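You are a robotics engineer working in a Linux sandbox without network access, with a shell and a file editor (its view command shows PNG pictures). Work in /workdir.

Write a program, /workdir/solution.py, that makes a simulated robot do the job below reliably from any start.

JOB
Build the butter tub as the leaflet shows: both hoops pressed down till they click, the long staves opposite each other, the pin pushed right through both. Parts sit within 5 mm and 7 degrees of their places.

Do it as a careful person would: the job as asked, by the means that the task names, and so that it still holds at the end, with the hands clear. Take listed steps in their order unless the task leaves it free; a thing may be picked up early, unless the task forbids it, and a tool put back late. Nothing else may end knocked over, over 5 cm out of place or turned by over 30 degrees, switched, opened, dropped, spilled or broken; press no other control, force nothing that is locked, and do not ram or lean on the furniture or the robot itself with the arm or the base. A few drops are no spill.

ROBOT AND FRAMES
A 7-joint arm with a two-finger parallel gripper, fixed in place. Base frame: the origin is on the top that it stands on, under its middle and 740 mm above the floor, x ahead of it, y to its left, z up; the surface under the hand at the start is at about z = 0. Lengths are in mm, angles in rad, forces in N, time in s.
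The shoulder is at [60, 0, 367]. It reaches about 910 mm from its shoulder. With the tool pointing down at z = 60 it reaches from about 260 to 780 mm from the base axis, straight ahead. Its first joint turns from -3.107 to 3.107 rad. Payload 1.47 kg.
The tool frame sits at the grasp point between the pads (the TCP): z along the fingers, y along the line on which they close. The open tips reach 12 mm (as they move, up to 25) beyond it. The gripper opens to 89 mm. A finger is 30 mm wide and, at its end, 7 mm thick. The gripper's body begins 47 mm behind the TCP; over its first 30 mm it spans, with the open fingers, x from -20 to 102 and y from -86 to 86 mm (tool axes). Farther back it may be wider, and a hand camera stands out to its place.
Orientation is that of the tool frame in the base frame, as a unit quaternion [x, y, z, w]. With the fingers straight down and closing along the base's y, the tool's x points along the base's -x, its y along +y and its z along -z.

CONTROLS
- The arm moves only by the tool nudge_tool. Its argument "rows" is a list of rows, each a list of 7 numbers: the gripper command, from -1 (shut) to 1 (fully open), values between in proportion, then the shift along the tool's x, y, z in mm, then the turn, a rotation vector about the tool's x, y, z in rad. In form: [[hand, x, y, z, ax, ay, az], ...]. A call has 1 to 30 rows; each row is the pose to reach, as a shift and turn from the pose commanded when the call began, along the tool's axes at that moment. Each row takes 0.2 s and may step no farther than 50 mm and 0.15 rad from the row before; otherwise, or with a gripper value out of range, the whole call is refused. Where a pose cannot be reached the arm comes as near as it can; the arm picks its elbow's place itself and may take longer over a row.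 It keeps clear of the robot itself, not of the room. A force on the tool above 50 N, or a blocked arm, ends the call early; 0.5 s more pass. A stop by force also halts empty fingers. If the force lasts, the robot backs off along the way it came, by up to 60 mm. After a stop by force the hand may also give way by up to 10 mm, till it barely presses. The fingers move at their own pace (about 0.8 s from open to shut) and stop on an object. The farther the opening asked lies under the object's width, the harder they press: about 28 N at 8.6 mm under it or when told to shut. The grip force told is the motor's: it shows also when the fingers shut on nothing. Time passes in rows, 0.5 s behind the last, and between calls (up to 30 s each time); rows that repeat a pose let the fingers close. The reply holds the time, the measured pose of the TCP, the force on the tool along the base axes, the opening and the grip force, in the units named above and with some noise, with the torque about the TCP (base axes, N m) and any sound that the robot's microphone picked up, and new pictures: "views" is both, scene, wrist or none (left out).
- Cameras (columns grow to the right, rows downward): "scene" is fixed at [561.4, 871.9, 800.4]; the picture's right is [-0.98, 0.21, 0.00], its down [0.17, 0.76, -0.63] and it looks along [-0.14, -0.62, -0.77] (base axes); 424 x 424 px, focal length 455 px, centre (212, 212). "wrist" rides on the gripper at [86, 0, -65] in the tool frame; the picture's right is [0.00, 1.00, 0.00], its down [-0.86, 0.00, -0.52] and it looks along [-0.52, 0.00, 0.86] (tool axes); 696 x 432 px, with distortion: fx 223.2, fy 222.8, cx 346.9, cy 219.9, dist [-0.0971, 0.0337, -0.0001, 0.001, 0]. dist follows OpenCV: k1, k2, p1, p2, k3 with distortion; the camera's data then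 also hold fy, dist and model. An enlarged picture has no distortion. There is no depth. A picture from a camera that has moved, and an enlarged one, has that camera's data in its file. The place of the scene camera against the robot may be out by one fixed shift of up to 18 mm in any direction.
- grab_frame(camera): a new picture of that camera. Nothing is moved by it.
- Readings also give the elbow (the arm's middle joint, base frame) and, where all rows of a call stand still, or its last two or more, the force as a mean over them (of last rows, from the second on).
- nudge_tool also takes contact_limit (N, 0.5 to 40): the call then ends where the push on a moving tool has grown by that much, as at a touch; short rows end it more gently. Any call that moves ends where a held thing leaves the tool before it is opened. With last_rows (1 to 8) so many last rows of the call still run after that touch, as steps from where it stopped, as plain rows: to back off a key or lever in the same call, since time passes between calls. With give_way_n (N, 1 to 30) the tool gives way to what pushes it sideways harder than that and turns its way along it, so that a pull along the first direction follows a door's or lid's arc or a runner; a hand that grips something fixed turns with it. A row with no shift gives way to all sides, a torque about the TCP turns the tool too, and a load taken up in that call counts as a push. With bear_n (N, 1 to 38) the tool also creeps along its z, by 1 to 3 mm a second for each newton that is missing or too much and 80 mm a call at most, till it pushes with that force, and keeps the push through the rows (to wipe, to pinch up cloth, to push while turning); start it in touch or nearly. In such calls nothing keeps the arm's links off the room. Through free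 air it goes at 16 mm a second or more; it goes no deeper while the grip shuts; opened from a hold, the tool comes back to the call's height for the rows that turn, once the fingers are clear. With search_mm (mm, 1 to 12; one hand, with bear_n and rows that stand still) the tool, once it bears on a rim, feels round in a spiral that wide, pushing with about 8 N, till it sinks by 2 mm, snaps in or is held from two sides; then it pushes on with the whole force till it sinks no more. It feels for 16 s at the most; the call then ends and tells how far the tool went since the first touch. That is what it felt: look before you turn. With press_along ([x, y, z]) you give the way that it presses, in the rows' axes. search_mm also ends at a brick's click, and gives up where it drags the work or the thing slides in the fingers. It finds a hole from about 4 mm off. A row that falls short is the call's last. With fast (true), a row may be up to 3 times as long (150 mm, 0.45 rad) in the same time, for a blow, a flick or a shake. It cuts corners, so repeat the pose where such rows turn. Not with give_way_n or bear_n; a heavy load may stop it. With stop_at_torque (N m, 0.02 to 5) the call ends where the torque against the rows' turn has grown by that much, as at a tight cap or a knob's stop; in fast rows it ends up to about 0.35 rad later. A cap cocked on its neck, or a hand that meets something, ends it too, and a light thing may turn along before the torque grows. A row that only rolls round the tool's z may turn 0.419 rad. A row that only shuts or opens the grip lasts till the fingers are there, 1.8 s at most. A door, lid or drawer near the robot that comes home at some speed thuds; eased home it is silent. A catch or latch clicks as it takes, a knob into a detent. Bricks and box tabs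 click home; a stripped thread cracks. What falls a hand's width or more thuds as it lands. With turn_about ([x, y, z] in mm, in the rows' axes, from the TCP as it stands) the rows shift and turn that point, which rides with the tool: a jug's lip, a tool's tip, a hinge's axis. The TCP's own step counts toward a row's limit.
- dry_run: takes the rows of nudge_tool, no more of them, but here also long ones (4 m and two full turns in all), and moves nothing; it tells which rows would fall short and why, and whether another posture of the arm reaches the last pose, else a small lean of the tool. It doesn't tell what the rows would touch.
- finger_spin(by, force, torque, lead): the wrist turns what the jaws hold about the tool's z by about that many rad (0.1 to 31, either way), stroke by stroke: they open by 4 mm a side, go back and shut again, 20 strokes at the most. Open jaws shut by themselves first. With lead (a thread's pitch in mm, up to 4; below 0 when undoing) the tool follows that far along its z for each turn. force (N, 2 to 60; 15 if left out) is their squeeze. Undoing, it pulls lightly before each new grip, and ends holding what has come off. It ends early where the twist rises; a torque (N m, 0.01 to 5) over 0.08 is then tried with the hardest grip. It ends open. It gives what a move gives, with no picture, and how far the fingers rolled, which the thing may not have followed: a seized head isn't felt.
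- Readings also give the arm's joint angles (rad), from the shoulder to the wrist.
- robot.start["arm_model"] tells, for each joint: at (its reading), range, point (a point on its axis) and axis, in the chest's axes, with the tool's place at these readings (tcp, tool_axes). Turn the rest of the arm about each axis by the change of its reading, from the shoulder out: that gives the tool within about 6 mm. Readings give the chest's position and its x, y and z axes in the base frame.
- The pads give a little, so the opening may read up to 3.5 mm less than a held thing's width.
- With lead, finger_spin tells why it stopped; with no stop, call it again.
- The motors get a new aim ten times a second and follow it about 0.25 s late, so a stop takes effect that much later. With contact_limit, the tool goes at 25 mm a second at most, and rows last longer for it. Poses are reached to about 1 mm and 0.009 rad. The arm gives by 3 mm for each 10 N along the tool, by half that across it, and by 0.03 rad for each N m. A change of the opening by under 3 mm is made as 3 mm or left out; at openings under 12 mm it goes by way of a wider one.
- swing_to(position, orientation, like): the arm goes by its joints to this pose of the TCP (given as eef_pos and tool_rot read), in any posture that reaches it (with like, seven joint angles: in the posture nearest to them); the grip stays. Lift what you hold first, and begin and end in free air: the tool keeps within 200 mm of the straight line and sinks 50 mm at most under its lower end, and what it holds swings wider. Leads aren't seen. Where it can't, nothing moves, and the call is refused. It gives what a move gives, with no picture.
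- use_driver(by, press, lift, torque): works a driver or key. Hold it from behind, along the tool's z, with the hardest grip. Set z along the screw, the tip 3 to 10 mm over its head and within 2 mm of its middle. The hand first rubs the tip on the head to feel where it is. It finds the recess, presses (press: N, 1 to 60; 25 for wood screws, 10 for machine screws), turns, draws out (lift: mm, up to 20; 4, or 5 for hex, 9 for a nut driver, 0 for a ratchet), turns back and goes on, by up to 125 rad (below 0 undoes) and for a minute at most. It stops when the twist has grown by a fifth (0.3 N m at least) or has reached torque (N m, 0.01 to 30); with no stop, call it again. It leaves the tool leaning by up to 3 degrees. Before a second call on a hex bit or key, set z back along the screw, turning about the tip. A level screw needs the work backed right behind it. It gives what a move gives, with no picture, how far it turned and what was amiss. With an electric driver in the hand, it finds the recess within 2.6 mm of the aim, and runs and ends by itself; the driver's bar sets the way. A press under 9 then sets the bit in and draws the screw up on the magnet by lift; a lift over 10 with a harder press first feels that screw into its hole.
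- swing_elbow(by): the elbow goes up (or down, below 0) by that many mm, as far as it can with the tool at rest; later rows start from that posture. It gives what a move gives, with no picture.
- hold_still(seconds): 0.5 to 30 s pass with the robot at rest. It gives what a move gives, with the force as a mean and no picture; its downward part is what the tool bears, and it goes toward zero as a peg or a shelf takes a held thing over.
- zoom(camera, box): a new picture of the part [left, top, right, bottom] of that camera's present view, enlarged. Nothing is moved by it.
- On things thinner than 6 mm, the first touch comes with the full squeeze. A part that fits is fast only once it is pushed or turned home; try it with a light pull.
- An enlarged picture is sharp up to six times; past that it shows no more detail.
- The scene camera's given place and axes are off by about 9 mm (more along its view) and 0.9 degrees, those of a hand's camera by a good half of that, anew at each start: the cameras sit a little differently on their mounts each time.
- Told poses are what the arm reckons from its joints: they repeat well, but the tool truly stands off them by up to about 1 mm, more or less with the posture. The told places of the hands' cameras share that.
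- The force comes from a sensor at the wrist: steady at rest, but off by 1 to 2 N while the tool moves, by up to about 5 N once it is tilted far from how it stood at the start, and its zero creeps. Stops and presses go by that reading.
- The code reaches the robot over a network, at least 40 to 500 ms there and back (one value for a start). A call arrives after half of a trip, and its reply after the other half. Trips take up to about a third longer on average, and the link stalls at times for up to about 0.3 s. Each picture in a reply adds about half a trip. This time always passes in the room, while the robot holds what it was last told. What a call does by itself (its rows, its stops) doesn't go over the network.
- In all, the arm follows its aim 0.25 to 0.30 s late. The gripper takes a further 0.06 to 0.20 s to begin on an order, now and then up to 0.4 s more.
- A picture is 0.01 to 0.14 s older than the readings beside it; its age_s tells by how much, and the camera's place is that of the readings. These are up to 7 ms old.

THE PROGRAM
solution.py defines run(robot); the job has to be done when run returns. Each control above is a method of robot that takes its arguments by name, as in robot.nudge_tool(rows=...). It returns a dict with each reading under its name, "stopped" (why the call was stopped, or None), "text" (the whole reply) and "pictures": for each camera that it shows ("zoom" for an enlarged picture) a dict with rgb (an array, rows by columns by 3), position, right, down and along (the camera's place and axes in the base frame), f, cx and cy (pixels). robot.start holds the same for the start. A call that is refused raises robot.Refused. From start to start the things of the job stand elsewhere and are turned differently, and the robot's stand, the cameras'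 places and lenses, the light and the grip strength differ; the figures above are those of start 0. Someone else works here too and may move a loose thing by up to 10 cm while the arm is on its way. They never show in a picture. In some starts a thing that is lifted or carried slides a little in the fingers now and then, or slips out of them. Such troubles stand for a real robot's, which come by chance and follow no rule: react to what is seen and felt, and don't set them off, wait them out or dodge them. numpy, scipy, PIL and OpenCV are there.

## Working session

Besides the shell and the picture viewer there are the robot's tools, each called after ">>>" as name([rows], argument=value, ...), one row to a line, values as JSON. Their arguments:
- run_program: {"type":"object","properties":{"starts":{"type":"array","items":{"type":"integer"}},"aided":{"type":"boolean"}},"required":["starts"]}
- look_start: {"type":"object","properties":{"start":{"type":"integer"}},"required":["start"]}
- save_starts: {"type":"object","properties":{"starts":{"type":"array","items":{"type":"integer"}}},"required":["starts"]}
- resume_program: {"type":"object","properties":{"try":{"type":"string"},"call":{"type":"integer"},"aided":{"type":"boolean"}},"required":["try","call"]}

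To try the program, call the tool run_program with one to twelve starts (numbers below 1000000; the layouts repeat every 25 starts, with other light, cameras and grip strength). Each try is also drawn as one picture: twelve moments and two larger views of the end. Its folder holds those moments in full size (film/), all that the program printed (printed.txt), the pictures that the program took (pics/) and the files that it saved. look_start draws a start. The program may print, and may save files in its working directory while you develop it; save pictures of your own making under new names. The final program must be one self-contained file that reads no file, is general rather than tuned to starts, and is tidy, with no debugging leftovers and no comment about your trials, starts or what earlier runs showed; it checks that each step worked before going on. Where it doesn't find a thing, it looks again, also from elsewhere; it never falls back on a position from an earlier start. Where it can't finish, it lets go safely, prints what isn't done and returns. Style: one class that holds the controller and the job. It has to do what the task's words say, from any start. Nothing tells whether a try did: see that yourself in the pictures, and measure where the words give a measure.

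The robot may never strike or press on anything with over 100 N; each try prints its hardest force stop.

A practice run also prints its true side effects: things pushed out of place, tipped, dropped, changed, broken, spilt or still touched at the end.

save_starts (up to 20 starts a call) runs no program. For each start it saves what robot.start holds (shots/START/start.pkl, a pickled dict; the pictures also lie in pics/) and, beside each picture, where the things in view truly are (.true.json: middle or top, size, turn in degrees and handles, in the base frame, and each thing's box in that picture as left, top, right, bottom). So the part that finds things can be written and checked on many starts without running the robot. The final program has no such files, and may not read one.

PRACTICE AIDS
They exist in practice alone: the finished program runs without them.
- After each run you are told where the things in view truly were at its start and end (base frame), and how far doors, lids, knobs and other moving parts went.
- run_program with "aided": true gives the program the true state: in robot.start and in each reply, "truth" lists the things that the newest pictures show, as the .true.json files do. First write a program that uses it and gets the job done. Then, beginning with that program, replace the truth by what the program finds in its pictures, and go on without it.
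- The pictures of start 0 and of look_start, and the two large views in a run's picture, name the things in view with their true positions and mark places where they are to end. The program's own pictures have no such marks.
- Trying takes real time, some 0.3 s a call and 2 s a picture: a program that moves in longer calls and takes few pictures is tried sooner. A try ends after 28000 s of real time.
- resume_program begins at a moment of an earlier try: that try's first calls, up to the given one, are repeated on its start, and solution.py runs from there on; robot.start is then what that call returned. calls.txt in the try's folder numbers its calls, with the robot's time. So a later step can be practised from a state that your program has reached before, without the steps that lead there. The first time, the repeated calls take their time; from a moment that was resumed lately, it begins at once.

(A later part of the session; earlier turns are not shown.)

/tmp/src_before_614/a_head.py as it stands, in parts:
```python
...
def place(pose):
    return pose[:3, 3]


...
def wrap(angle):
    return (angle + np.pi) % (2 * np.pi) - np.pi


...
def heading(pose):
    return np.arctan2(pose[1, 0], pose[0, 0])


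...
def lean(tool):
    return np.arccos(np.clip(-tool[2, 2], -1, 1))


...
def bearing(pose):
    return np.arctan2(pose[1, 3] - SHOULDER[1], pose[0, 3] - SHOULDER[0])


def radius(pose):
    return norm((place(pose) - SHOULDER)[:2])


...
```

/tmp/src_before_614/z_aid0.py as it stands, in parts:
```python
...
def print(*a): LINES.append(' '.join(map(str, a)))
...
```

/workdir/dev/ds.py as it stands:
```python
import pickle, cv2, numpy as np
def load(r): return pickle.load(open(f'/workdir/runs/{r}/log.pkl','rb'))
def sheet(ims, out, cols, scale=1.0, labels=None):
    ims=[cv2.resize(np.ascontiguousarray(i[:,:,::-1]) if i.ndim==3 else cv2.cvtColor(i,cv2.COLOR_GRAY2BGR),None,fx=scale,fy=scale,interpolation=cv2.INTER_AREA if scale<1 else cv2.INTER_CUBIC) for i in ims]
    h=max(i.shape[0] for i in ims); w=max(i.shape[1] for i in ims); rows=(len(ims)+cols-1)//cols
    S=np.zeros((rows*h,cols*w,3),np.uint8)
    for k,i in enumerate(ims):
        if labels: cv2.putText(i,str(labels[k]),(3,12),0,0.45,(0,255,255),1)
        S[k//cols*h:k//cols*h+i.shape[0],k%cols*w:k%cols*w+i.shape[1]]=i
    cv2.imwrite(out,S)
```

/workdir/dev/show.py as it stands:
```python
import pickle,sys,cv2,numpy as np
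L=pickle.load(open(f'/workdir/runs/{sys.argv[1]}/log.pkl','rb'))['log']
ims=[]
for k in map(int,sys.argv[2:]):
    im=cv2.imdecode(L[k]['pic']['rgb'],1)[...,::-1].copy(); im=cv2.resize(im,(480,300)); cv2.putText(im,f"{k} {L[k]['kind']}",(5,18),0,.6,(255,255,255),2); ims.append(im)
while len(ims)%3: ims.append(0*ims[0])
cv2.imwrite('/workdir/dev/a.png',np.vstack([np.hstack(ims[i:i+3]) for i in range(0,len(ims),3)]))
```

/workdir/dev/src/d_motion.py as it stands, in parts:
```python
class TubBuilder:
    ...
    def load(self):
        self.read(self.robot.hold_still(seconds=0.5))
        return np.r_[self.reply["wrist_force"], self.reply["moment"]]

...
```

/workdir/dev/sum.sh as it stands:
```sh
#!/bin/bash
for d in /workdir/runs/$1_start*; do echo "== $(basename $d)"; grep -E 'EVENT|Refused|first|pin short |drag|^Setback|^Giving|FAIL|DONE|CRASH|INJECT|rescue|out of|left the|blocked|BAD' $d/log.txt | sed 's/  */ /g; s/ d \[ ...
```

>>> run_program(starts=[621,623,624,625,626,627,628,629], aided=true)

```text
start 621: the program ran to its end; ended at 1388 s after 913 calls; force stops 0; side effects: none; picture: runs/077_start621/film.png
truly, at the start (base frame, mm): long stave middle [623.0, 20.0, 77.0], turned -162.0 degrees; short stave middle [595.0, 105.0, 58.0], turned -162.0 degrees; short stave middle [529.0, 84.0, 58.0], turned -162.0 degrees; short stave middle [462.0, 62.0, 58.0], turned -162.0 degrees; long stave middle [423.0, -45.0, 77.0], turned -162.0 degrees; short stave middle [396.0, 41.0, 58.0], turned -162.0 degrees; short stave middle [556.0, -2.0, 58.0], turned -162.0 degrees; short stave middle [490.0, -23.0, 58.0], turned -162.0 degrees; tub lid middle [576.0, 345.0, 17.0], turned -106.0 degrees; locking pin middle [242.0,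 -356.0, 22.0], turned -115.0 degrees; wide hoop middle [136.0, -209.0, 14.0], turned -150.0 degrees; narrow hoop middle [-64.0, -294.0, 10.0], turned -118.0 degrees; tub leaflet middle [551.0, -268.0, 133.0], turned -135.0 degrees; tub bottom middle [283.0, -99.0, 15.0], turned -135.0 degrees; pin rest middle [243.0, -353.0, 12.0], turned -115.0 degrees; stave stand middle [509.0, 30.0, 11.0], turned -162.0 degrees
truly, at the end (base frame, mm): long stave middle [325.0, -57.0, 85.0], turned 135.0 degrees; short stave middle [283.0, -158.0, 66.0], turned 0.0 degrees; short stave middle [325.0, -142.0, 66.0], turned 45.0 degrees; long stave middle [242.0, -141.0, 85.0], turned -45.0 degrees; short stave middle [284.0, -40.0, 66.0], turned 180.0 degrees; short stave middle [241.0, -57.0, 66.0], turned -136.0 degrees; short stave middle [224.0, -99.0, 66.0], turned -91.0 degrees; tub lid middle [284.0, -100.0, 127.0], turned -135.0 degrees; locking pin middle [284.0, -101.0, 131.0], turned -135.0 degrees; wide hoop middle [283.0, -100.0, 26.0], turned -120.0 degrees; narrow hoop middle [283.0, -100.0, 104.0], turned -88.0 degrees; tub bottom middle [283.0, -100.0, 15.0], turned -135.0 degrees; pin rest middle [243.0, -353.0, 12.0], turned -115.0 degrees; tub leaflet middle [551.0, -268.0, 133.0], turned -135.0 degrees; stave stand middle [509.0, 30.0, 11.0], turned -162.0 degrees
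['DONE 1388.5']

start 623: the program ran to its end; ended at 1221 s after 776 calls; force stops 0; side effects: none; picture: runs/077_start623/film.png
truly, at the start (base frame, mm): long stave middle [219.0, 327.0, 77.0], turned -67.0 degrees; short stave middle [136.0, 292.0, 58.0], turned -67.0 degrees; short stave middle [164.0, 227.0, 58.0], turned -67.0 degrees; short stave middle [191.0, 163.0, 58.0], turned -67.0 degrees; long stave middle [301.0, 133.0, 77.0], turned -67.0 degrees; short stave middle [218.0, 98.0, 58.0], turned -67.0 degrees; short stave middle [247.0, 262.0, 58.0], turned -67.0 degrees; short stave middle [274.0, 198.0, 58.0], turned -67.0 degrees; tub lid middle [226.0, 509.0, 17.0], turned -24.0 degrees; locking pin middle [335.0, -331.0, 22.0], turned -69.0 degrees; wide hoop middle [171.0, -273.0, 14.0], turned -99.0 degrees; narrow hoop middle [190.0, -480.0, 10.0], turned -92.0 degrees; tub leaflet middle [557.0, 16.0, 133.0], turned -83.0 degrees; tub bottom middle [270.0, -70.0, 15.0], turned -90.0 degrees; stave stand middle [218.0, 212.0, 11.0], turned -67.0 degrees; juniper billet middle [590.0, 450.0, 20.0], turned -87.0 degrees
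truly, at the end (base frame, mm): long stave middle [271.0, -130.0, 85.0], turned 0.0 degrees; short stave middle [312.0, -29.0, 66.0], turned 136.0 degrees; short stave middle [330.0, -70.0, 66.0], turned 90.0 degrees; short stave middle [312.0, -111.0, 66.0], turned 45.0 degrees; long stave middle [270.0, -10.0, 85.0], turned -180.0 degrees; short stave middle [229.0, -27.0, 66.0], turned -135.0 degrees; short stave middle [229.0, -112.0, 66.0], turned -45.0 degrees; short stave middle [211.0, -70.0, 66.0], turned -90.0 degrees; tub lid middle [224.0, 506.0, 17.0], turned -24.0 degrees; locking pin middle [336.0, -324.0, 22.0], turned 108.0 degrees; wide hoop middle [270.0, -70.0, 26.0], turned -70.0 degrees; narrow hoop middle [270.0, -70.0, 104.0], turned -61.0 degrees; stave stand middle [218.0, 212.0, 11.0], turned -67.0 degrees; juniper billet middle [590.0, 450.0, 20.0], turned -87.0 degrees
['FAILED set the lid']

start 624: the program ran to its end; ended at 1598 s after 1010 calls; force stops 0; side effects: none; picture: runs/077_start624/film.png
truly, at the start (base frame, mm): long stave middle [273.0, 99.0, 77.0], turned -53.0 degrees; short stave middle [201.0, 44.0, 58.0], turned -53.0 degrees; short stave middle [244.0, -11.0, 58.0], turned -53.0 degrees; short stave middle [286.0, -67.0, 58.0], turned -53.0 degrees; long stave middle [400.0, -69.0, 77.0], turned -53.0 degrees; short stave middle [328.0, -123.0, 58.0], turned -53.0 degrees; short stave middle [315.0, 43.0, 58.0], turned -53.0 degrees; short stave middle [358.0, -13.0, 58.0], turned -53.0 degrees; tub lid middle [157.0, 241.0, 17.0], turned 92.0 degrees; locking pin middle [828.0, -210.0, 7.0], turned -40.0 degrees; wide hoop middle [577.0, -339.0, 14.0], turned -48.0 degrees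; narrow hoop middle [706.0, -473.0, 10.0], turned -70.0 degrees; stave stand middle [300.0, -12.0, 11.0], turned -53.0 degrees; tub leaflet middle [626.0, 124.0, 133.0], turned -50.0 degrees; juniper billet middle [382.0, 453.0, 20.0], turned -42.0 degrees; tub bottom middle [523.0, -141.0, 15.0], turned -45.0 degrees
truly, at the end (base frame, mm): long stave middle [482.0, -99.0, 85.0], turned -135.0 degrees; short stave middle [464.0, -140.0, 66.0], turned -90.0 degrees; short stave middle [524.0, -201.0, 66.0], turned 0.0 degrees; long stave middle [566.0, -182.0, 85.0], turned 46.0 degrees; short stave middle [483.0, -183.0, 66.0], turned -45.0 degrees; short stave middle [583.0, -140.0, 66.0], turned 90.0 degrees; tub lid middle [523.0, -141.0, 127.0], turned -45.0 degrees; locking pin middle [524.0, -140.0, 131.0], turned -45.0 degrees; wide hoop middle [524.0, -141.0, 26.0], turned -18.0 degrees; narrow hoop middle [524.0, -141.0, 104.0], turned -97.0 degrees; tub bottom middle [524.0, -141.0, 15.0], turned -45.0 degrees; pin rest middle [765.0, -212.0, 12.0], turned -45.0 degrees; tub leaflet middle [626.0, 124.0, 133.0], turned -50.0 degrees; stave stand middle [300.0, -12.0, 11.0], turned -53.0 degrees
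['DONE 1597.8']

start 625: the program ran to its end; ended at 1681 s after 1035 calls; force stops 0; side effects: none; picture: runs/077_start625/film.png
truly, at the start (base frame, mm): long stave middle [648.0, 208.0, 77.0], turned -136.0 degrees; short stave middle [585.0, 272.0, 58.0], turned -136.0 degrees; short stave middle [535.0, 224.0, 58.0], turned -136.0 degrees; short stave middle [485.0, 175.0, 58.0], turned -136.0 degrees; long stave middle [498.0, 61.0, 77.0], turned -136.0 degrees; short stave middle [435.0, 126.0, 58.0], turned -136.0 degrees; short stave middle [598.0, 159.0, 58.0], turned -136.0 degrees; short stave middle [548.0, 110.0, 58.0], turned -136.0 degrees; tub lid middle [602.0, 479.0, 17.0], turned 97.0 degrees; locking pin middle [264.0, -239.0, 22.0], turned -115.0 degrees; wide hoop middle [180.0, -138.0, 14.0], turned -134.0 degrees; narrow hoop middle [12.0, -265.0, 10.0], turned -172.0 degrees; tub bottom middle [318.0, 7.0, 15.0], turned -135.0 degrees; stave stand middle [541.0, 167.0, 11.0], turned -136.0 degrees; tub leaflet middle [598.0, -89.0, 133.0], turned -132.0 degrees
truly, at the end (base frame, mm): long stave middle [361.0, 49.0, 85.0], turned 135.0 degrees; short stave middle [320.0, 66.0, 66.0], turned -180.0 degrees; short stave middle [277.0, 49.0, 66.0], turned -135.0 degrees; long stave middle [277.0, -35.0, 85.0], turned -46.0 degrees; short stave middle [260.0, 7.0, 66.0], turned -91.0 degrees; short stave middle [319.0, -52.0, 66.0], turned 0.0 degrees; tub lid middle [320.0, 7.0, 127.0], turned -135.0 degrees; locking pin middle [319.0, 7.0, 131.0], turned -135.0 degrees; wide hoop middle [319.0, 6.0, 26.0], turned -106.0 degrees; narrow hoop middle [319.0, 6.0, 104.0], turned -141.0 degrees; tub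 bottom middle [319.0, 6.0, 15.0], turned -135.0 degrees; pin rest middle [266.0, -237.0, 12.0], turned -115.0 degrees; tub leaflet middle [598.0, -89.0, 133.0], turned -132.0 degrees
['DONE 1680.9']

start 626: the program ran to its end; ended at 1948 s after 951 calls; force stops 0; side effects: none; picture: runs/077_start626/film.png
truly, at the start (base frame, mm): long stave middle [397.0, 580.0, 77.0], turned -86.0 degrees; short stave middle [308.0, 573.0, 58.0], turned -86.0 degrees; short stave middle [312.0, 504.0, 58.0], turned -86.0 degrees; short stave middle [317.0, 434.0, 58.0], turned -86.0 degrees; long stave middle [411.0, 370.0, 77.0], turned -86.0 degrees; short stave middle [322.0, 364.0, 58.0], turned -86.0 degrees; short stave middle [402.0, 510.0, 58.0], turned -86.0 degrees; short stave middle [407.0, 440.0, 58.0], turned -86.0 degrees; tub lid middle [168.0, 701.0, 17.0], turned -1.0 degrees; locking pin middle [405.0, -37.0, 22.0], turned -77.0 degrees; wide hoop middle [272.0, 54.0, 14.0], turned -85.0 degrees; narrow hoop middle [205.0, -139.0, 10.0], turned -61.0 degrees; tub bottom middle [270.0, 230.0, 15.0], turned -90.0 degrees; stave stand middle [359.0, 472.0, 11.0], turned -86.0 degrees; tub leaflet middle [565.0, 291.0, 133.0], turned -92.0 degrees
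truly, at the end (base frame, mm): long stave middle [269.0, 289.0, 85.0], turned -180.0 degrees; short stave middle [308.0, 573.0, 58.0], turned -86.0 degrees; short stave middle [312.0, 504.0, 58.0], turned -86.0 degrees; short stave middle [317.0, 434.0, 58.0], turned -86.0 degrees; long stave middle [270.0, 178.0, 85.0], turned 1.0 degrees; short stave middle [322.0, 364.0, 58.0], turned -86.0 degrees; short stave middle [329.0, 230.0, 66.0], turned 92.0 degrees; short stave middle [270.0, 223.0, 37.0], turned -65.0 degrees; tub lid middle [168.0, 701.0, 17.0], turned -1.0 degrees; locking pin middle [405.0, -35.0, 22.0], turned -77.0 degrees; wide hoop middle [270.0, 230.0, 26.0], turned -85.0 degrees; narrow hoop middle [205.0, -139.0, 10.0], turned -61.0 degrees; tub bottom middle [270.0, 230.0, 15.0], turned -90.0 degrees; tub leaflet middle [565.0, 291.0, 133.0], turned -92.0 degrees; stave stand middle [359.0, 472.0, 11.0], turned -86.0 degrees; pin rest middle [405.0, -33.0, 12.0], turned -77.0 degrees
['FAILED set the staves']

start 627: the program ran to its end; ended at 1596 s after 1012 calls; force stops 0; side effects: none; picture: runs/077_start627/film.png
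truly, at the start (base frame, mm): long stave middle [707.0, 227.0, 77.0], turned -135.0 degrees; short stave middle [643.0, 290.0, 58.0], turned -135.0 degrees; short stave middle [594.0, 241.0, 58.0], turned -135.0 degrees; short stave middle [544.0, 191.0, 58.0], turned -135.0 degrees; long stave middle [559.0, 78.0, 77.0], turned -135.0 degrees; short stave middle [495.0, 141.0, 58.0], turned -135.0 degrees; short stave middle [658.0, 177.0, 58.0], turned -135.0 degrees; short stave middle [608.0, 128.0, 58.0], turned -135.0 degrees; tub lid middle [706.0, 436.0, 17.0], turned -38.0 degrees; locking pin middle [399.0, -272.0, 22.0], turned -126.0 degrees; wide hoop middle [244.0, -140.0, 14.0], turned -131.0 degrees; narrow hoop middle [58.0, -247.0, 10.0], turned -113.0 degrees; tub bottom middle [389.0, 7.0, 15.0], turned -135.0 degrees; stave stand middle [601.0, 184.0, 11.0], turned -135.0 degrees
truly, at the end (base frame, mm): long stave middle [432.0, 49.0, 85.0], turned 136.0 degrees; short stave middle [388.0, 66.0, 66.0], turned -179.0 degrees; short stave middle [331.0, 7.0, 66.0], turned -90.0 degrees; short stave middle [347.0, 49.0, 66.0], turned -134.0 degrees; long stave middle [348.0, -35.0, 85.0], turned -45.0 degrees; short stave middle [390.0, -52.0, 66.0], turned 0.0 degrees; tub lid middle [389.0, 7.0, 127.0], turned -135.0 degrees; locking pin middle [390.0, 8.0, 131.0], turned -135.0 degrees; wide hoop middle [390.0, 7.0, 26.0], turned -103.0 degrees; narrow hoop middle [390.0, 7.0, 104.0], turned -83.0 degrees; tub bottom middle [390.0, 7.0, 15.0], turned -135.0 degrees; pin rest middle [402.0, -271.0, 12.0], turned -127.0 degrees; tub leaflet middle [686.0, -99.0, 133.0], turned -134.0 degrees
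['DONE 1595.5']

start 628: the program ran to its end; ended at 1565 s after 945 calls; force stops 0; side effects: none; picture: runs/077_start628/film.png
truly, at the start (base frame, mm): long stave middle [559.0, 129.0, 77.0], turned -138.0 degrees; short stave middle [499.0, 195.0, 58.0], turned -138.0 degrees; short stave middle [447.0, 149.0, 58.0], turned -138.0 degrees; short stave middle [395.0, 102.0, 58.0], turned -138.0 degrees; long stave middle [403.0, -12.0, 77.0], turned -138.0 degrees; short stave middle [342.0, 55.0, 58.0], turned -138.0 degrees; short stave middle [507.0, 82.0, 58.0], turned -138.0 degrees; short stave middle [455.0, 35.0, 58.0], turned -138.0 degrees; tub lid middle [740.0, 252.0, 17.0], turned -28.0 degrees; locking pin middle [166.0, -378.0, 22.0], turned -135.0 degrees; wide hoop middle [135.0, -228.0, 14.0], turned -148.0 degrees; narrow hoop middle [-54.0, -325.0, 10.0], turned -125.0 degrees; stave stand middle [450.0, 92.0, 11.0], turned -138.0 degrees
truly, at the end (base frame, mm): long stave middle [242.0, -141.0, 85.0], turned -45.0 degrees; short stave middle [284.0, -40.0, 66.0], turned -179.0 degrees; short stave middle [242.0, -58.0, 66.0], turned -135.0 degrees; short stave middle [224.0, -99.0, 66.0], turned -90.0 degrees; long stave middle [327.0, -57.0, 85.0], turned 135.0 degrees; short stave middle [326.0, -142.0, 66.0], turned 45.0 degrees; short stave middle [284.0, -157.0, 66.0], turned -1.0 degrees; short stave middle [343.0, -99.0, 66.0], turned 90.0 degrees; tub lid middle [285.0, -98.0, 127.0], turned -135.0 degrees; locking pin middle [284.0, -98.0, 131.0], turned -135.0 degrees; wide hoop middle [284.0, -99.0, 26.0], turned -119.0 degrees; narrow hoop middle [284.0, -99.0, 104.0], turned -95.0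 degrees; tub bottom middle [284.0, -99.0, 15.0], turned -135.0 degrees; pin rest middle [168.0, -377.0, 12.0], turned -135.0 degrees; tub leaflet middle [553.0, -191.0, 133.0], turned -144.0 degrees; stave stand middle [450.0, 92.0, 11.0], turned -138.0 degrees
['DONE 1564.8']

start 629: the program ran to its end; ended at 950 s after 597 calls; force stops 0; side effects: none; picture: runs/077_start629/film.png
truly, at the start (base frame, mm): long stave middle [560.0, 216.0, 77.0], turned -120.0 degrees; short stave middle [482.0, 261.0, 58.0], turned -120.0 degrees; short stave middle [447.0, 200.0, 58.0], turned -120.0 degrees; short stave middle [412.0, 139.0, 58.0], turned -120.0 degrees; long stave middle [455.0, 34.0, 77.0], turned -120.0 degrees; short stave middle [377.0, 79.0, 58.0], turned -120.0 degrees; short stave middle [525.0, 155.0, 58.0], turned -120.0 degrees; short stave middle [490.0, 94.0, 58.0], turned -120.0 degrees; tub lid middle [641.0, 364.0, 17.0], turned 6.0 degrees; locking pin middle [190.0, -381.0, 7.0], turned 49.0 degrees; wide hoop middle [147.0, -153.0, 14.0], turned -149.0 degrees; narrow hoop middle [-43.0, -240.0, 10.0], turned -156.0 degrees; stave stand middle [468.0, 147.0, 11.0], turned -120.0 degrees
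truly, at the end (base frame, mm): long stave middle [325.0, 14.0, 85.0], turned 136.0 degrees; short stave middle [283.0, -88.0, 66.0], turned 0.0 degrees; short stave middle [342.0, -28.0, 66.0], turned 88.0 degrees; short stave middle [325.0, -70.0, 66.0], turned 44.0 degrees; long stave middle [242.0, -69.0, 85.0], turned -45.0 degrees; short stave middle [224.0, -28.0, 66.0], turned -90.0 degrees; short stave middle [242.0, 15.0, 66.0], turned -135.0 degrees; short stave middle [536.0, 20.0, 7.0], turned 140.0 degrees; tub lid middle [641.0, 364.0, 17.0], turned 6.0 degrees; locking pin middle [209.0, -271.0, 22.0], turned -135.0 degrees; wide hoop middle [284.0, -28.0, 26.0], turned -120.0 degrees; narrow hoop middle [-43.0, -240.0, 10.0], turned -156.0 degrees; tub leaflet middle [560.0, -139.0, 133.0], turned -130.0 degrees; stave stand middle [468.0, 147.0, 11.0], turned -120.0 degrees; tub bottom middle [284.0, -28.0, 15.0], turned -135.0 degrees; juniper billet middle [877.0, 113.0, 20.0], turned -132.0 degrees
['FAILED set the staves']
```

```bash
cd /workdir; dev/sum.sh 077 100 | sed 's/EVENT slide [^|]*|//g; s/ \[[0-9]* t[0-9]*\] inspect[^|]*|//g' | cut -c1-1800; tail -22 runs/077_start623/log.txt | cut -c1-220;  tail -30 runs/077_start629/log.txt | cut -c1-220
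```

```text
== 077_start621
INJECT short stave [-52.4 -51. 184.5]|Setback: the short stave slipped out| [117 t778] rescue [17.1 72.8] [16.9 0. 61.5] 64.42 upright 1.0|INJECT locking pin [187.8 4.9 189.6]|Setback: the locking pin slipped out| !! stopped in row 1: the held thing left the tool [ 232.2 -377.3 55.5] [-0.8 0.5 -0.3 2.4 0.4 0.3 0|Setback: the locking pin slipped out| [203 t1384] pin short 0.4 [0.4, -0.8, 0.1]|DONE 1388.5|
== 077_start623
INJECT wide hoop [202. -99.3 146.2]|Setback: the wide hoop slipped out| [92 t639] first 4.1 [-0.5, -0.1, 1.0]|INJECT locking pin [ 35.7 12.2 186. ]|Setback: the locking pin slipped out|INJECT tub lid [-579.4 -44.5 127.9]|Setback: the tub lid slipped out| !! stopped in row 5: the arm was blocked [309.6 443.5 250.8] [ 1.6 1. -1.1 1.3 -2.4 -1.3 -0.6] 88.8|Setback: the arm met something on its way| !! stopped in row 2: the arm was blocked [307.7 438.3 254.3] [ 1.6 1. -1.1 1.3 -2.4 -1.4 -0.6] 88.8| !! stopped in row 3: the arm was blocked (forearm on something outside) [315.6 430.8 253.4] [ 1.6 1|Setback: the arm met something on its way| !! stopped in row 2: the arm was blocked (forearm on something outside) [313.9 427.9 255.6] [ 1.6 1| !! stopped in row 2: the arm was blocked (forearm on something outside) [319.3 423.7 255.2] [ 1.6 1|Setback: the arm met something on its way| !! stopped in row 2: the arm was blocked [316.4 420.9 258.3] [ 1.6 1. -1.1 1.2 -2.4 -1.4 -0.7] 88.8| !! stopped in row 3: the arm was blocked (forearm on something outside) [322.5 416.3 258.7] [ 1.6 1|Setback: the arm met something on its way| !! stopped in row 2: the arm was blocked (forearm on something outside) [319.6 413. 262.9] [ 1.6 1.| !! stopped in row 3: the arm was blocked (forearm on something outside) [331.7 405.3 260.4] [ 1.6 1|Setback: the arm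 met something on its way| !! stopped in row 2: the arm was blocked (forearm on something outside) [330.6 404.4 262.7] [ 1.6 1| !! stopped in row 2: the arm was blocked [335.6 400. 262.8] [ 1.6 1. -1.1 1.2 -2.5 -1.4 -0.8] 88.8|Setback: the arm met something on its way| !! stopped in row 2: the arm was blocked [333.2 398.5 265.4] [ 1.6 1. -1.1 1.2 -2.5 -1.4 -0.8] 88.8| !! stopped in row 3: the arm was blocked (forearm on something outside) [342.2 390
== 077_start624
 [60 t371] track locking pin 0.65 err [-3.1 -0.1 -0. ] tilt 0/0 BAD|INJECT short stave [-134.3 -52. 184.9]|Setback: the short stave slipped out| [94 t591] rescue [19.7 72.8] [16.9 0. 81.5] 64.42 upright 1.0|INJECT short stave [-152.2 -125.7 185.7]|Setback: the short stave slipped out| [128 t845] rescue [16.9 72.8] [16.9 0. 61.5] 64.42 upright 1.0| [167 t1087] rescue [21.7 21.2] [-15.1 -0. 95.5] 64.42 upright 1.0|INJECT narrow hoop [234.6 -69.6 203.3]|Setback: the narrow hoop slipped out| !! out of reach, : row 3 (row 3: the arm would meet the robot's body; short by 8.0 mm and 0.0 rad) |Setback: the fingers did not get down to the tub lid| [234 t1593] pin short -0.1 [0.5, 0.1, -0.4]|DONE 1597.8|
== 077_start625
INJECT wide hoop [ 1. -1.1 65.2]|Setback: the wide hoop slipped out|INJECT locking pin [ 58.5 56.7 125.1]|Setback: the locking pin slipped out|INJECT short stave [-375.5 -1.1 143.4]|Setback: the short stave slipped out| [145 t1019] rescue [ 1.5 17.2] [16.9 0. 48.5] 64.42 upright 0.0| [156 t1090] rescue [17.6 72.8] [16.9 0. 61.5] 64.42 upright 1.0| !! out of reach, : row 12 (row 12: the arm would meet the robot's body; short by 10.0 mm and 0.0 ra|Setback: the stave met something on the way down| [206 t1529] track tub lid 0.77 err [ 5. -15.6 -0. ] tilt 0/0 BAD| [206 t1535] drag [-34.5 -28. -0. ] [2.1, 2.2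, 6.6]| [207 t1536] still tub lid 0.06 err [ 12.6 -31.5 -0. ] tilt 0/0 BAD| [233 t1677] pin short -0.39 [-0.1, -0.3, 0.2]|DONE 1680.9|
== 077_start626
 [72 t549] hold short stave 0.59 0.19 0.59 err [-0.5 -2.7 5.9] tilt 2/1 BAD| [73 t563] hold short stave 0.71 0.71 0.74 err [-0.1 -1.7 5.3] tilt 0/2 BAD| [75 t570] hold short stave 0.65 0.65 0.68 err [-0.2 -1.9 5.9] tilt 0/2 BAD| [75 t576] first 6.27 [-0.5, -0.1, 1.4]| [76 t576] hold short stave 0.66 0.66 0.69 err [ 0.2 -2.1 5.2] tilt 1/2 BAD|INJECT short stave [ 2.3 54.1 185.9]|Setback: the short stave slipped out|Setback: the fingertips did not get down to the short stave|Setback: the fingertips did not get down to the short stave| [115 t830] drag [-26. 15. 0.] [0.1, 0.6, 6.3]|Setback: the fingertips did not get down to the short stave| [131 t936] still short stave 0.43 err [0.5 9.5 0.7] tilt 5/0 BAD|Setback: the fingertips did not get down to the short stave|Setback: the fingertips did not get down to the short stave|Setback: the fingertips did not get down to the short stave| [166 t1170] drag [-26. 15. 0.] [0.7, 0.3, 7.9]|Setback: the fingertips did not get down to the short stave| [183 t1298] drag [-26. 15. 0.] [0.7, 0.1, 10.0]| [191 t1346] drag [-26. 15. 0.] [0.9, 0.6, 8.4]|Setback: the fingertips did not get down to the short stave|Setback: the fingertips did not get down to the short stave|Setback: the fingertips did not get down to the short stave|Setback: the fingertips did not get down to the short stave|Setback: the fingertips did not get down to the short stave|Setback: the fingertips did not get down to the short stave|Setback: the fingertips did not get down to the short stave|Setback: the fingertips did not get down to the short stave|Giving up: too many tries went wrong|FAILED set the staves|
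== 077_start627
 [39 t238] track wide hoop 0.06 err [11. 40.4 -0. ] tilt 0/0 BAD|Setback: the wide hoop is no longer where it was| [43 t273] still wide hoop 0.0 err [18.2 44.6 -0. ] tilt 0/0 BAD|INJECT short stave [-136. 4.7 185.8]|Setback: the short stave slipped out| [112 t731] rescue [16.6 72.8] [-18.6 -0. 61.5] 64.42 upright 1.0| [115 t758] hold short stave 0.58 0.52 0.58 err [ 1.3 -0.4 -3.3] tilt 90/90 BAD| [116 t771] hold short stave 0.61 0.61 0.64 err [ 2. 0.2 -2.6] tilt 1/0 BAD|INJECT short stave [-140.6 -44.1 184.5]|Setback: the short stave slipped out| [156 t1017] rescue [16.9 72.8] [-18.6 -0. 61.5] 64.42 upright 1.0| !! out of reach, : row 2 (row 2: the arm would meet the robot's body; short by 9.0 mm and 0.0 rad) | !! out of reach, : row 1 (row 1: the arm would meet the robot's body; short by 6.0 mm and 0.0 rad) |Setback: the arm did not get where it should| [161 t1065] rescue [16.9 72.8] [-18.6 -0. 61.5] 64.42 upright 1.0|INJECT locking pin [126.8 53.5 186.9]|Setback: the locking pin slipped out| [220 t1478] drag [-81.8 -60.6 -0. ] [2.2, 2.9, 6.2]| [221 t1480] still tub lid 0.13 err [ 7.7 -8.5 -0. ] tilt 0/0 BAD| [239 t1591] pin short -0.16 [-0.2, -0.5, 0.1]|DONE 1595.5|
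== 077_start628
INJECT locking pin [108.8 50.7 125.2]|Setback: the locking pin slipped out|INJECT short stave [ 0.6 -72.6 183.8]|Setback: the short stave slipped out| [139 t940] rescue [42.7 49.9] [18. 0. 89.2] 64.42 upright 1.0|INJECT locking pin [208.1 60.9 185.8]|Setback: the locking pin slipped out| [198 t1464] drag [-42.4 -17.5 -0. ] [2.3, 1.7, 7.1]| [211 t1560] pin short 0.15 [-0.1, 0.2, -0.1]|DONE 1564.8|
== 077_start629
INJECT short stave [-126. 73.3 185. ]|Setback: the short stave slipped out| [117 t781] rescue [18.5 72.8] [16.9 0. 61.5] 64.42 upright 1.0|Setback: the fingers did not get down to the short stave| [123 t818] still short stave 0.74 err [ 3.1 -1.2 -0.4] tilt 91/90 BAD| [124 t818] still short stave 0.74 err [ 3.2 -1.7 -0.5] tilt 91/90 BAD| [125 t834] track short stave 0.61 err [ 3.1 1. -1.3] tilt 91/90 BAD| [125 t839] drag [ 7.8 -29. 0. ] [-0.4, 0.4, 7.1]| [133 t916] drag [106.1 106.1 0. ] [-1.1, -0.2, 6.2]| !! out of reach, : row 1 (row 1: joint 7 at its end (1 is at the shoulder); short by 36.0 mm and 0.| !! out of reach, : row 1 (row 1: joint 7 at its end (1 is at the shoulder); short by 4.0 mm and 0.0|Setback: the arm did not get where it should| !! out of reach, : row 1 (row 1: joint 7 at its end (1 is at the shoulder); short by 19.0 mm and 0.| !! out of reach, : row 1 (row 1: joint 7 at its end (1 is at the shoulder); short by 21.0 mm and 0.| !! out of reach, : row 1 (row 1: joint 7 at its end (1 is at the shoulder); short by 27.0 mm and 0.| !! out of reach, : row 1 (row 1: joint 7 at its end (1 is at the shoulder); short by 5.0 mm and 0.0|Setback: the arm did not get where it should| !! out of reach, : row 1 (row 1: joint 7 at its end (1 is at the shoulder); short by 20.0 mm and 0.| !! out of reach, : row 1 (row 1: joint 7 at its end (1 is at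 the shoulder); short by 30.0 mm and 0.| !! out of reach, : row 1 (row 1: joint 7 at its end (1 is at the shoulder); short by 27.0 mm and 0.| !! out of reach, : row 2 (row 2: joint 7 at its end (1 is at the shoulder); short by 9.0 mm and 0.0|Setback: the arm did not get where it should| !! out of reach, : row 1 (row 1: joint 7 at its end (1 is at the shoulder); short by 21.0 mm and 0.| !! out of reach, : row 1 (row 1: joint 7 at
   !! stopped in row 2: the arm was blocked (forearm on something outside) [319.3 423.7 255.2] [ 1.6  1.  -1.1  1.3 -2.4 -1.4 -0.7] 88.8
Setback: the arm met something on its way
RECOVER at [-493.4   49.5  255.2]
   !! stopped in row 2: the arm was blocked [316.4 420.9 258.3] [ 1.6  1.  -1.1  1.2 -2.4 -1.4 -0.7] 88.8
   !! stopped in row 3: the arm was blocked (forearm on something outside) [322.5 416.3 258.7] [ 1.6  1.  -1.1  1.2 -2.5 -1.4 -0.7] 88.8
Setback: the arm met something on its way
RECOVER at [-486.    52.7  258.7]
   !! stopped in row 2: the arm was blocked (forearm on something outside) [319.6 413.  262.9] [ 1.6  1.  -1.1  1.2 -2.5 -1.4 -0.7] 88.8
   !! stopped in row 3: the arm was blocked (forearm on something outside) [331.7 405.3 260.4] [ 1.6  1.  -1.1  1.2 -2.5 -1.4 -0.8] 88.8
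Setback: the arm met something on its way
RECOVER at [-475.    61.9  260.4]
   !! stopped in row 2: the arm was blocked (forearm on something outside) [330.6 404.4 262.7] [ 1.6  1.  -1.1  1.2 -2.5 -1.4 -0.8] 88.8
   !! stopped in row 2: the arm was blocked [335.6 400.  262.8] [ 1.6  1.  -1.1  1.2 -2.5 -1.4 -0.8] 88.8
Setback: the arm met something on its way
RECOVER at [-469.7   65.8  262.8]
   !! stopped in row 2: the arm was blocked [333.2 398.5 265.4] [ 1.6  1.  -1.1  1.2 -2.5 -1.4 -0.8] 88.8
   !! stopped in row 3: the arm was blocked (forearm on something outside) [342.2 390.2 265.1] [ 1.6  1.  -1.1  1.3 -2.5 -1.4 -0.8] 88.8
Setback: the arm met something on its way
Giving up: too many tries went wrong
Not done: set the lid, push the pin through.
FAILED set the lid
TRUTH [('long stave', [60.0, 1.0, 85.0], 0), ('short stave', [-41.0, 42.0, 66.0], 0), ('short stave', [0.0, 60.0, 66.0], 0), ('short stave', [41.0, 42.0, 66.0], 0), ('long stave', [-60.0, -0.0, 85.0], 0), ('short stave',
RECOVER at [-186.1  119.4  134.3]
   !! out of reach, : row 1 (row 1: joint 7 at its end (1 is at the shoulder); short by 21.0 mm and 0.0 rad) [498.5  19.9 138.6] [ 2.4 -0.5 -2.1  2.4  1.6 -0.5 -3.1] 88.8
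   !! out of reach, : row 1 (row 1: joint 7 at its end (1 is at the shoulder); short by 22.0 mm and 0.105 rad) [498.3  19.9 138.4] [ 2.4 -0.5 -2.1  2.4  1.6 -0.5 -3.1] 88.8
   !! out of reach, : row 1 (row 1: joint 7 at its end (1 is at the shoulder); short by 8.0 mm and 0.035 rad) [498.3  19.9 138.4] [ 2.4 -0.5 -2.1  2.4  1.6 -0.5 -3.1] 88.8
Setback: the arm did not get where it should
RECOVER at [-185.1  118.3  138.4]
   !! out of reach, : row 1 (row 1: joint 7 at its end (1 is at the shoulder); short by 21.0 mm and 0.0 rad) [496.7  20.5 142.3] [ 2.4 -0.5 -2.   2.4  1.6 -0.6 -3.1] 88.8
   !! out of reach, : row 1 (row 1: joint 7 at its end (1 is at the shoulder); short by 22.0 mm and 0.105 rad) [496.7  20.6 142.3] [ 2.4 -0.5 -2.   2.4  1.6 -0.6 -3.1] 88.8
   !! out of reach, : row 1 (row 1: joint 7 at its end (1 is at the shoulder); short by 8.0 mm and 0.035 rad) [496.7  20.6 142.3] [ 2.4 -0.5 -2.   2.4  1.6 -0.6 -3.1] 88.8
Setback: the arm did not get where it should
RECOVER at [-184.5  116.6  142.3]
   !! out of reach, : row 1 (row 1: joint 7 at its end (1 is at the shoulder); short by 20.0 mm and 0.0 rad) [495.4  21.  146.7] [ 2.3 -0.5 -2.   2.4  1.6 -0.6 -3.1] 88.8
   !! out of reach, : row 1 (row 1: joint 7 at its end (1 is at the shoulder); short by 22.0 mm and 0.105 rad) [495.6  20.9 146.8] [ 2.3 -0.5 -2.   2.4  1.6 -0.6 -3.1] 88.8
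   !! out of reach, : row 1 (row 1: joint 7 at its end (1 is at the shoulder); short by 7.0 mm and 0.035 rad) [495.6  20.9 146.8] [ 2.3 -0.5 -2.   2.4  1.6 -0.6 -3.1] 88.8
Setback: the arm did not get where it should
RECOVER at [-183.9  115.6  146.8]
   !! out of reach, : row 1 (row 1: joint 7 at its end (1 is at the shoulder); short by 22.0 mm and 0.0 rad) [494.7  20.6 149.9] [ 2.3 -0.5 -2.   2.4  1.6 -0.5 -3.1] 88.8
   !! out of reach, : row 1 (row 1: joint 7 at its end (1 is at the shoulder); short by 22.0 mm and 0.105 rad) [494.5  20.5 149.7] [ 2.3 -0.5 -2.   2.4  1.6 -0.5 -3.1] 88.8
   !! out of reach, : row 1 (row 1: joint 7 at its end (1 is at the shoulder); short by 7.0 mm and 0.035 rad) [494.5  20.5 149.7] [ 2.3 -0.5 -2.   2.4  1.6 -0.5 -3.1] 88.8
Setback: the arm did not get where it should
RECOVER at [-182.9  115.1  149.7]
   !! out of reach, : row 1 (row 1: joint 7 at its end (1 is at the shoulder); short by 22.0 mm and 0.0 rad) [493.2  20.8 152.4] [ 2.3 -0.5 -2.   2.4  1.6 -0.6 -3.1] 88.8
   !! out of reach, : row 1 (row 1: joint 7 at its end (1 is at the shoulder); short by 22.0 mm and 0.105 rad) [493.1  20.9 152.3] [ 2.3 -0.5 -2.   2.4  1.6 -0.6 -3.1] 88.8
   !! out of reach, : row 1 (row 1: joint 7 at its end (1 is at the shoulder); short by 7.0 mm and 0.035 rad) [493.2  20.9 152.3] [ 2.3 -0.5 -2.   2.4  1.6 -0.6 -3.1] 88.8
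Setback: the arm did not get where it should
Giving up: too many tries went wrong
   !! out of reach, : row 1 (row 1: joint 7 at its end (1 is at the shoulder); short by 27.0 mm and 0.0 rad) [493.1  21.  154.2] [ 2.3 -0.5 -1.9  2.4  1.6 -0.6 -3.1] 88.8
Not done: set the staves, set the narrow hoop, press the narrow hoop home, set the lid, push the pin through.
FAILED set the staves
TRUTH [('long stave', [-59.0, -0.0, 85.0], 0), ('short stave', [43.0, 42.0, 66.0], 0), ('short stave', [-41.0, 41.0, 66.0], 0), ('short stave', [1.0, 59.0, 66.0], 0), ('long stave', [59.0, -0.0, 85.0], 0), ('short stave'
```

```bash
cd /workdir; grep -n -A22 'INJECT tub lid' runs/077_start623/log.txt | cut -c1-200; echo; grep -n -B12 -A8 -m1 'joint 7' runs/077_start629/log.txt | cut -c1-220; grep -nE 'choose [0-9]{2,}|fallen|drag' runs/077_start629/log.txt | tail -12 | cut -c1-200; echo; grep -nE 'choose [0-9]{2,}|fallen|drag|RECOVER' runs/077_start626/log.txt | cut -c1-160 | head -24; python dev/show.py 077_start626 86 87 88
```

```text
264:INJECT tub lid [-579.4  -44.5  127.9]
265-Setback: the tub lid slipped out
266-RECOVER at [-557.8  -54.4  170.2]
267-   !! stopped in row 5: the arm was blocked [309.6 443.5 250.8] [ 1.6  1.  -1.1  1.3 -2.4 -1.3 -0.6] 88.8
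268-Setback: the arm met something on its way
269-RECOVER at [-513.2   39.8  250.8]
270-   !! stopped in row 2: the arm was blocked [307.7 438.3 254.3] [ 1.6  1.  -1.1  1.3 -2.4 -1.4 -0.6] 88.8
271-   !! stopped in row 3: the arm was blocked (forearm on something outside) [315.6 430.8 253.4] [ 1.6  1.  -1.1  1.3 -2.4 -1.4 -0.7] 88.8
272-Setback: the arm met something on its way
273-RECOVER at [-500.5   45.8  253.4]
274-   !! stopped in row 2: the arm was blocked (forearm on something outside) [313.9 427.9 255.6] [ 1.6  1.  -1.1  1.2 -2.4 -1.4 -0.7] 88.8
275-   !! stopped in row 2: the arm was blocked (forearm on something outside) [319.3 423.7 255.2] [ 1.6  1.  -1.1  1.3 -2.4 -1.4 -0.7] 88.8
276-Setback: the arm met something on its way
277-RECOVER at [-493.4   49.5  255.2]
278-   !! stopped in row 2: the arm was blocked [316.4 420.9 258.3] [ 1.6  1.  -1.1  1.2 -2.4 -1.4 -0.7] 88.8
279-   !! stopped in row 3: the arm was blocked (forearm on something outside) [322.5 416.3 258.7] [ 1.6  1.  -1.1  1.2 -2.5 -1.4 -0.7] 88.8
280-Setback: the arm met something on its way
281-RECOVER at [-486.    52.7  258.7]
282-   !! stopped in row 2: the arm was blocked (forearm on something outside) [319.6 413.  262.9] [ 1.6  1.  -1.1  1.2 -2.5 -1.4 -0.7] 88.8
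283-   !! stopped in row 3: the arm was blocked (forearm on something outside) [331.7 405.3 260.4] [ 1.6  1.  -1.1  1.2 -2.5 -1.4 -0.8] 88.8
284-Setback: the arm met something on its way
285-RECOVER at [-475.    61.9  260.4]
286-   !! stopped in row 2: the arm was blocked (forearm on something outside) [330.6 404.4 262.7] [ 1.6  1.  -1.1  1.2 -2.5 -1.4 -0.8] 88.8

197-  [125 t839] drag [  7.8 -29.    0. ] [-0.4, 0.4, 7.1]
198-  [125 t841] choose 12.99 0
199-  wrist 0 [-0.8 -0.3  0.   2.3  0.   1.1  1.6]
200-  [128 t868] hunt short stave 0.7
201-  [128 t868] choose 2.44 0
202-  [131 t886] closer short stave 0.82
203-  [131 t886] fallen short stave d [-115.8  139.6    8.8] [-124.1   -9.1 -123.4] 0.82 err [ 0.5 -0.8 -0.6] tilt 90/90
204-  [132 t886] still short stave d [0.  0.2 0.4] [ 0.1  0.  -0. ] 0.75 err [ 0.5 -0.8 -0.2] tilt 90/90
205-  [132 t886] choose 251.8 0
206-  [133 t906] track short stave d [0.  0.1 0.3] [-0.3 -0.   0. ] 0.73 err [ 0.5 -0.4  0.1] tilt 90/90
207-  [133 t916] drag [106.1 106.1   0. ] [-1.1, -0.2, 6.2]
208-  [133 t918] choose 12.72 0
209:   !! out of reach, : row 1 (row 1: joint 7 at its end (1 is at the shoulder); short by 36.0 mm and 0.0 rad) [506.7  17.6  92.4] [ 2.7 -0.6 -2.4  2.3  1.6 -0.4 -3.1] 0.0
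210-   !! out of reach, : row 1 (row 1: joint 7 at its end (1 is at the shoulder); short by 4.0 mm and 0.0 rad) [505.5  17.8  95.5] [ 2.7 -0.5 -2.4  2.3  1.6 -0.4 -3.1] 0.0
211-Setback: the arm did not get where it should
212-RECOVER at [-188.7  124.8   95.5]
213-   !! out of reach, : row 1 (row 1: joint 7 at its end (1 is at the shoulder); short by 19.0 mm and 0.0 rad) [504.   17.8 101.6] [ 2.6 -0.6 -2.3  2.3  1.6 -0.4 -3.1] 19.9
214-   !! out of reach, : row 1 (row 1: joint 7 at its end (1 is at the shoulder); short by 21.0 mm and 0.017 rad) [503.3  18.4 110.9] [ 2.6 -0.6 -2.2  2.4  1.5 -0.5 -3.1] 19.9
215-  [133 t924] choose 14.84 0
216-   !! out of reach, : row 1 (row 1: joint 7 at its end (1 is at the shoulder); short by 27.0 mm and 0.0 rad) [503.8  18.5 115.9] [ 2.5 -0.5 -2.2  2.4  1.5 -0.5 -3. ] 88.8
217-   !! out of reach, : row 1 (row 1: joint 7 at its end (1 is at the shoulder); short by 5.0 mm and 0.0 rad) [503.2  18.7 117.7] [ 2.6 -0.5 -2.3  2.4  1.6 -0.5 -3.1] 88.8
117:  [81 t526] choose 21.71 -1
162:  [109 t726] choose 13.59 -1
177:  [117 t764] choose 296.2 0
184:  [119 t797] choose 14.79 0
195:  [124 t818] choose 213.31 0
197:  [125 t839] drag [  7.8 -29.    0. ] [-0.4, 0.4, 7.1]
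198:  [125 t841] choose 12.99 0
203:  [131 t886] fallen short stave d [-115.8  139.6    8.8] [-124.1   -9.1 -123.4] 0.82 err [ 0.5 -0.8 -0.6] tilt 90/90
205:  [132 t886] choose 251.8 0
207:  [133 t916] drag [106.1 106.1   0. ] [-1.1, -0.2, 6.2]
208:  [133 t918] choose 12.72 0
215:  [133 t924] choose 14.84 0

10:  [12 t65] choose 12.52 0
12:  [13 t81] choose 31.34 0
17:  [15 t110] choose 17.93 0
32:  [27 t201] choose 15.71 0
34:  [28 t219] choose 29.21 0
42:  [36 t255] choose 13.49 0
119:RECOVER at [  2.2  54.9 279.3]
133:  [92 t679] fallen short stave d [-14.6  45.8  36. ] [ 50.1  78.5 -50.9] 0.7 err [-0.8  0.2  0.5] tilt 89/90
136:  [94 t679] choose 122.31 0
139:RECOVER at [  7.3  -4.5 118.4]
152:  [104 t758] choose 130.74 0
155:RECOVER at [  8.8  -5.4 118.9]
167:  [114 t810] choose 121.08 0
169:  [115 t830] drag [-26.  15.   0.] [0.1, 0.6, 6.3]
174:  [121 t858] fallen short stave d [-14.5  45.5  36.2] [ 50.9  78.3 -50.1] 0.69 err [-0.7 -0.3 -0.5] tilt 89/90
176:  [122 t858] choose 136.9 0
179:RECOVER at [  9.7  -5.2 119.1]
195:  [137 t965] fallen short stave d [-0.  60.3 16.4] [-0.1  0.1 92. ] 0.73 err [ 0.6 -0.1  0.5] tilt 0/0
197:  [138 t965] choose 121.0 0
200:RECOVER at [  9.1  -4.9 118.9]
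212:  [147 t1022] choose 135.75 0
215:RECOVER at [  9.   -4.6 118.5]
228:  [156 t1098] choose 130.24 0
231:RECOVER at [  8.9  -4.5 118.8]
```

View /workdir/dev/a.png

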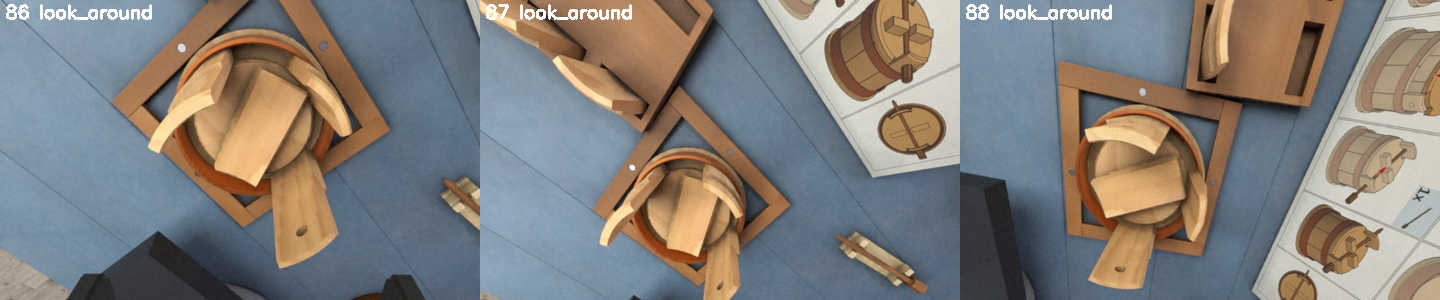

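```bash
cd /workdir/dev; python - <<'E'
from lab import *
import pickle
L=pickle.load(open('/workdir/runs/077_start629/log.pkl','rb'))['log']
for k in range(128,135):
    if k>=len(L): break
    e=L[k]; t=e['tool']; print(k,e['kind'],e['joints'],place(t).round(),'off',round(wrap(bearing(t)-heading(t)),2),'lean',round(lean(t),2),t[:3,2], 'r',radius(t).round())
print([ (j['range']) for j in pickle.load(open('/workdir/runs/077_start629/log.pkl','rb'))['start']['arm_model']['joints']] if 0 else pickle.load(open('/workdir/runs/077_start629/log.pkl','rb'))['start']['arm_model'])
E
```

```text
128 look_around [-0.2  -0.15  0.08  2.38  0.02  0.92  0.99] [457. -47. 270.] off 1.0 lean 0.01 [-0.01  0.   -1.  ] r 400.0
129 look_around [-0.26 -0.16  0.04  2.61  0.01  0.69  1.04] [412. -79. 204.] off 1.05 lean 0.0 [ 0.  0. -1.] r 361.0
130 look_around [-0.17 -0.16 -0.05  2.61 -0.01  0.69  0.06] [411. -79. 203.] off 0.05 lean 0.0 [ 0.  0. -1.] r 360.0
131 look_around [-0.35 -0.17  0.13  2.62  0.03  0.68  2.03] [411. -79. 204.] off 2.05 lean 0.01 [ 0.01 -0.01 -1.  ] r 360.0
132 still_there [-0.35 -0.17  0.13  2.62  0.03  0.68  2.03] [411. -79. 204.] off 2.05 lean 0.01 [ 0.01 -0.01 -1.  ] r 360.0
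133 track [ 2.09 -0.29 -2.38  2.9   0.25 -0.31 -2.16] [401. -89.  94.] off -1.83 lean 0.36 [ 0.35  0.   -0.94] r 353.0
134 run [ 2.29 -0.52 -1.94  2.45  1.57 -0.57 -3.06] [493.  21. 154.] off -1.5 lean 0.43 [ 0.42 -0.01 -0.91] r 434.0
{'at': [0.81018, -0.15813, 0.10664, 2.29441, 0.02077, 1.00304, -2.23856], 'range': [[-3.05433, 3.05433], [-2.02458, 2.05949], [-3.05433, 3.05433], [-0.05236, 3.15905], [-3.05433, 3.05433], [-1.65806, 3.10669], [-3.05433, 3.05433]], 'point': [[60.0, 0.0, 0.0], [60.0, 0.0, 0.0], [28.2, -33.4, 289.4], [59.7, 7.8, 297.6], [262.7, 268.7, 179.2], [262.7, 268.7, 179.2], [309.7, 328.6, 82.3]], 'axis': [[0.0, 0.0, 1.0], [-0.7245, 0.6893, 0.0], [-0.1085, -0.114, 0.9875], [-0.7928, 0.6093, -0.0167], [0.5213, 0.6635, -0.5366], [-0.786, 0.6182, 0.0008], [0.0002, 0.0016, -1.0]], 'slides': [False, False, False, False, False, False, False], 'tcp': [309.8, 328.8, -67.5], 'tool_axes': [[-1.0, -0.0013, -0.0002], [-0.0013, 1.0, 0.0016], [0.0002, 0.0016, -1.0]]}
```

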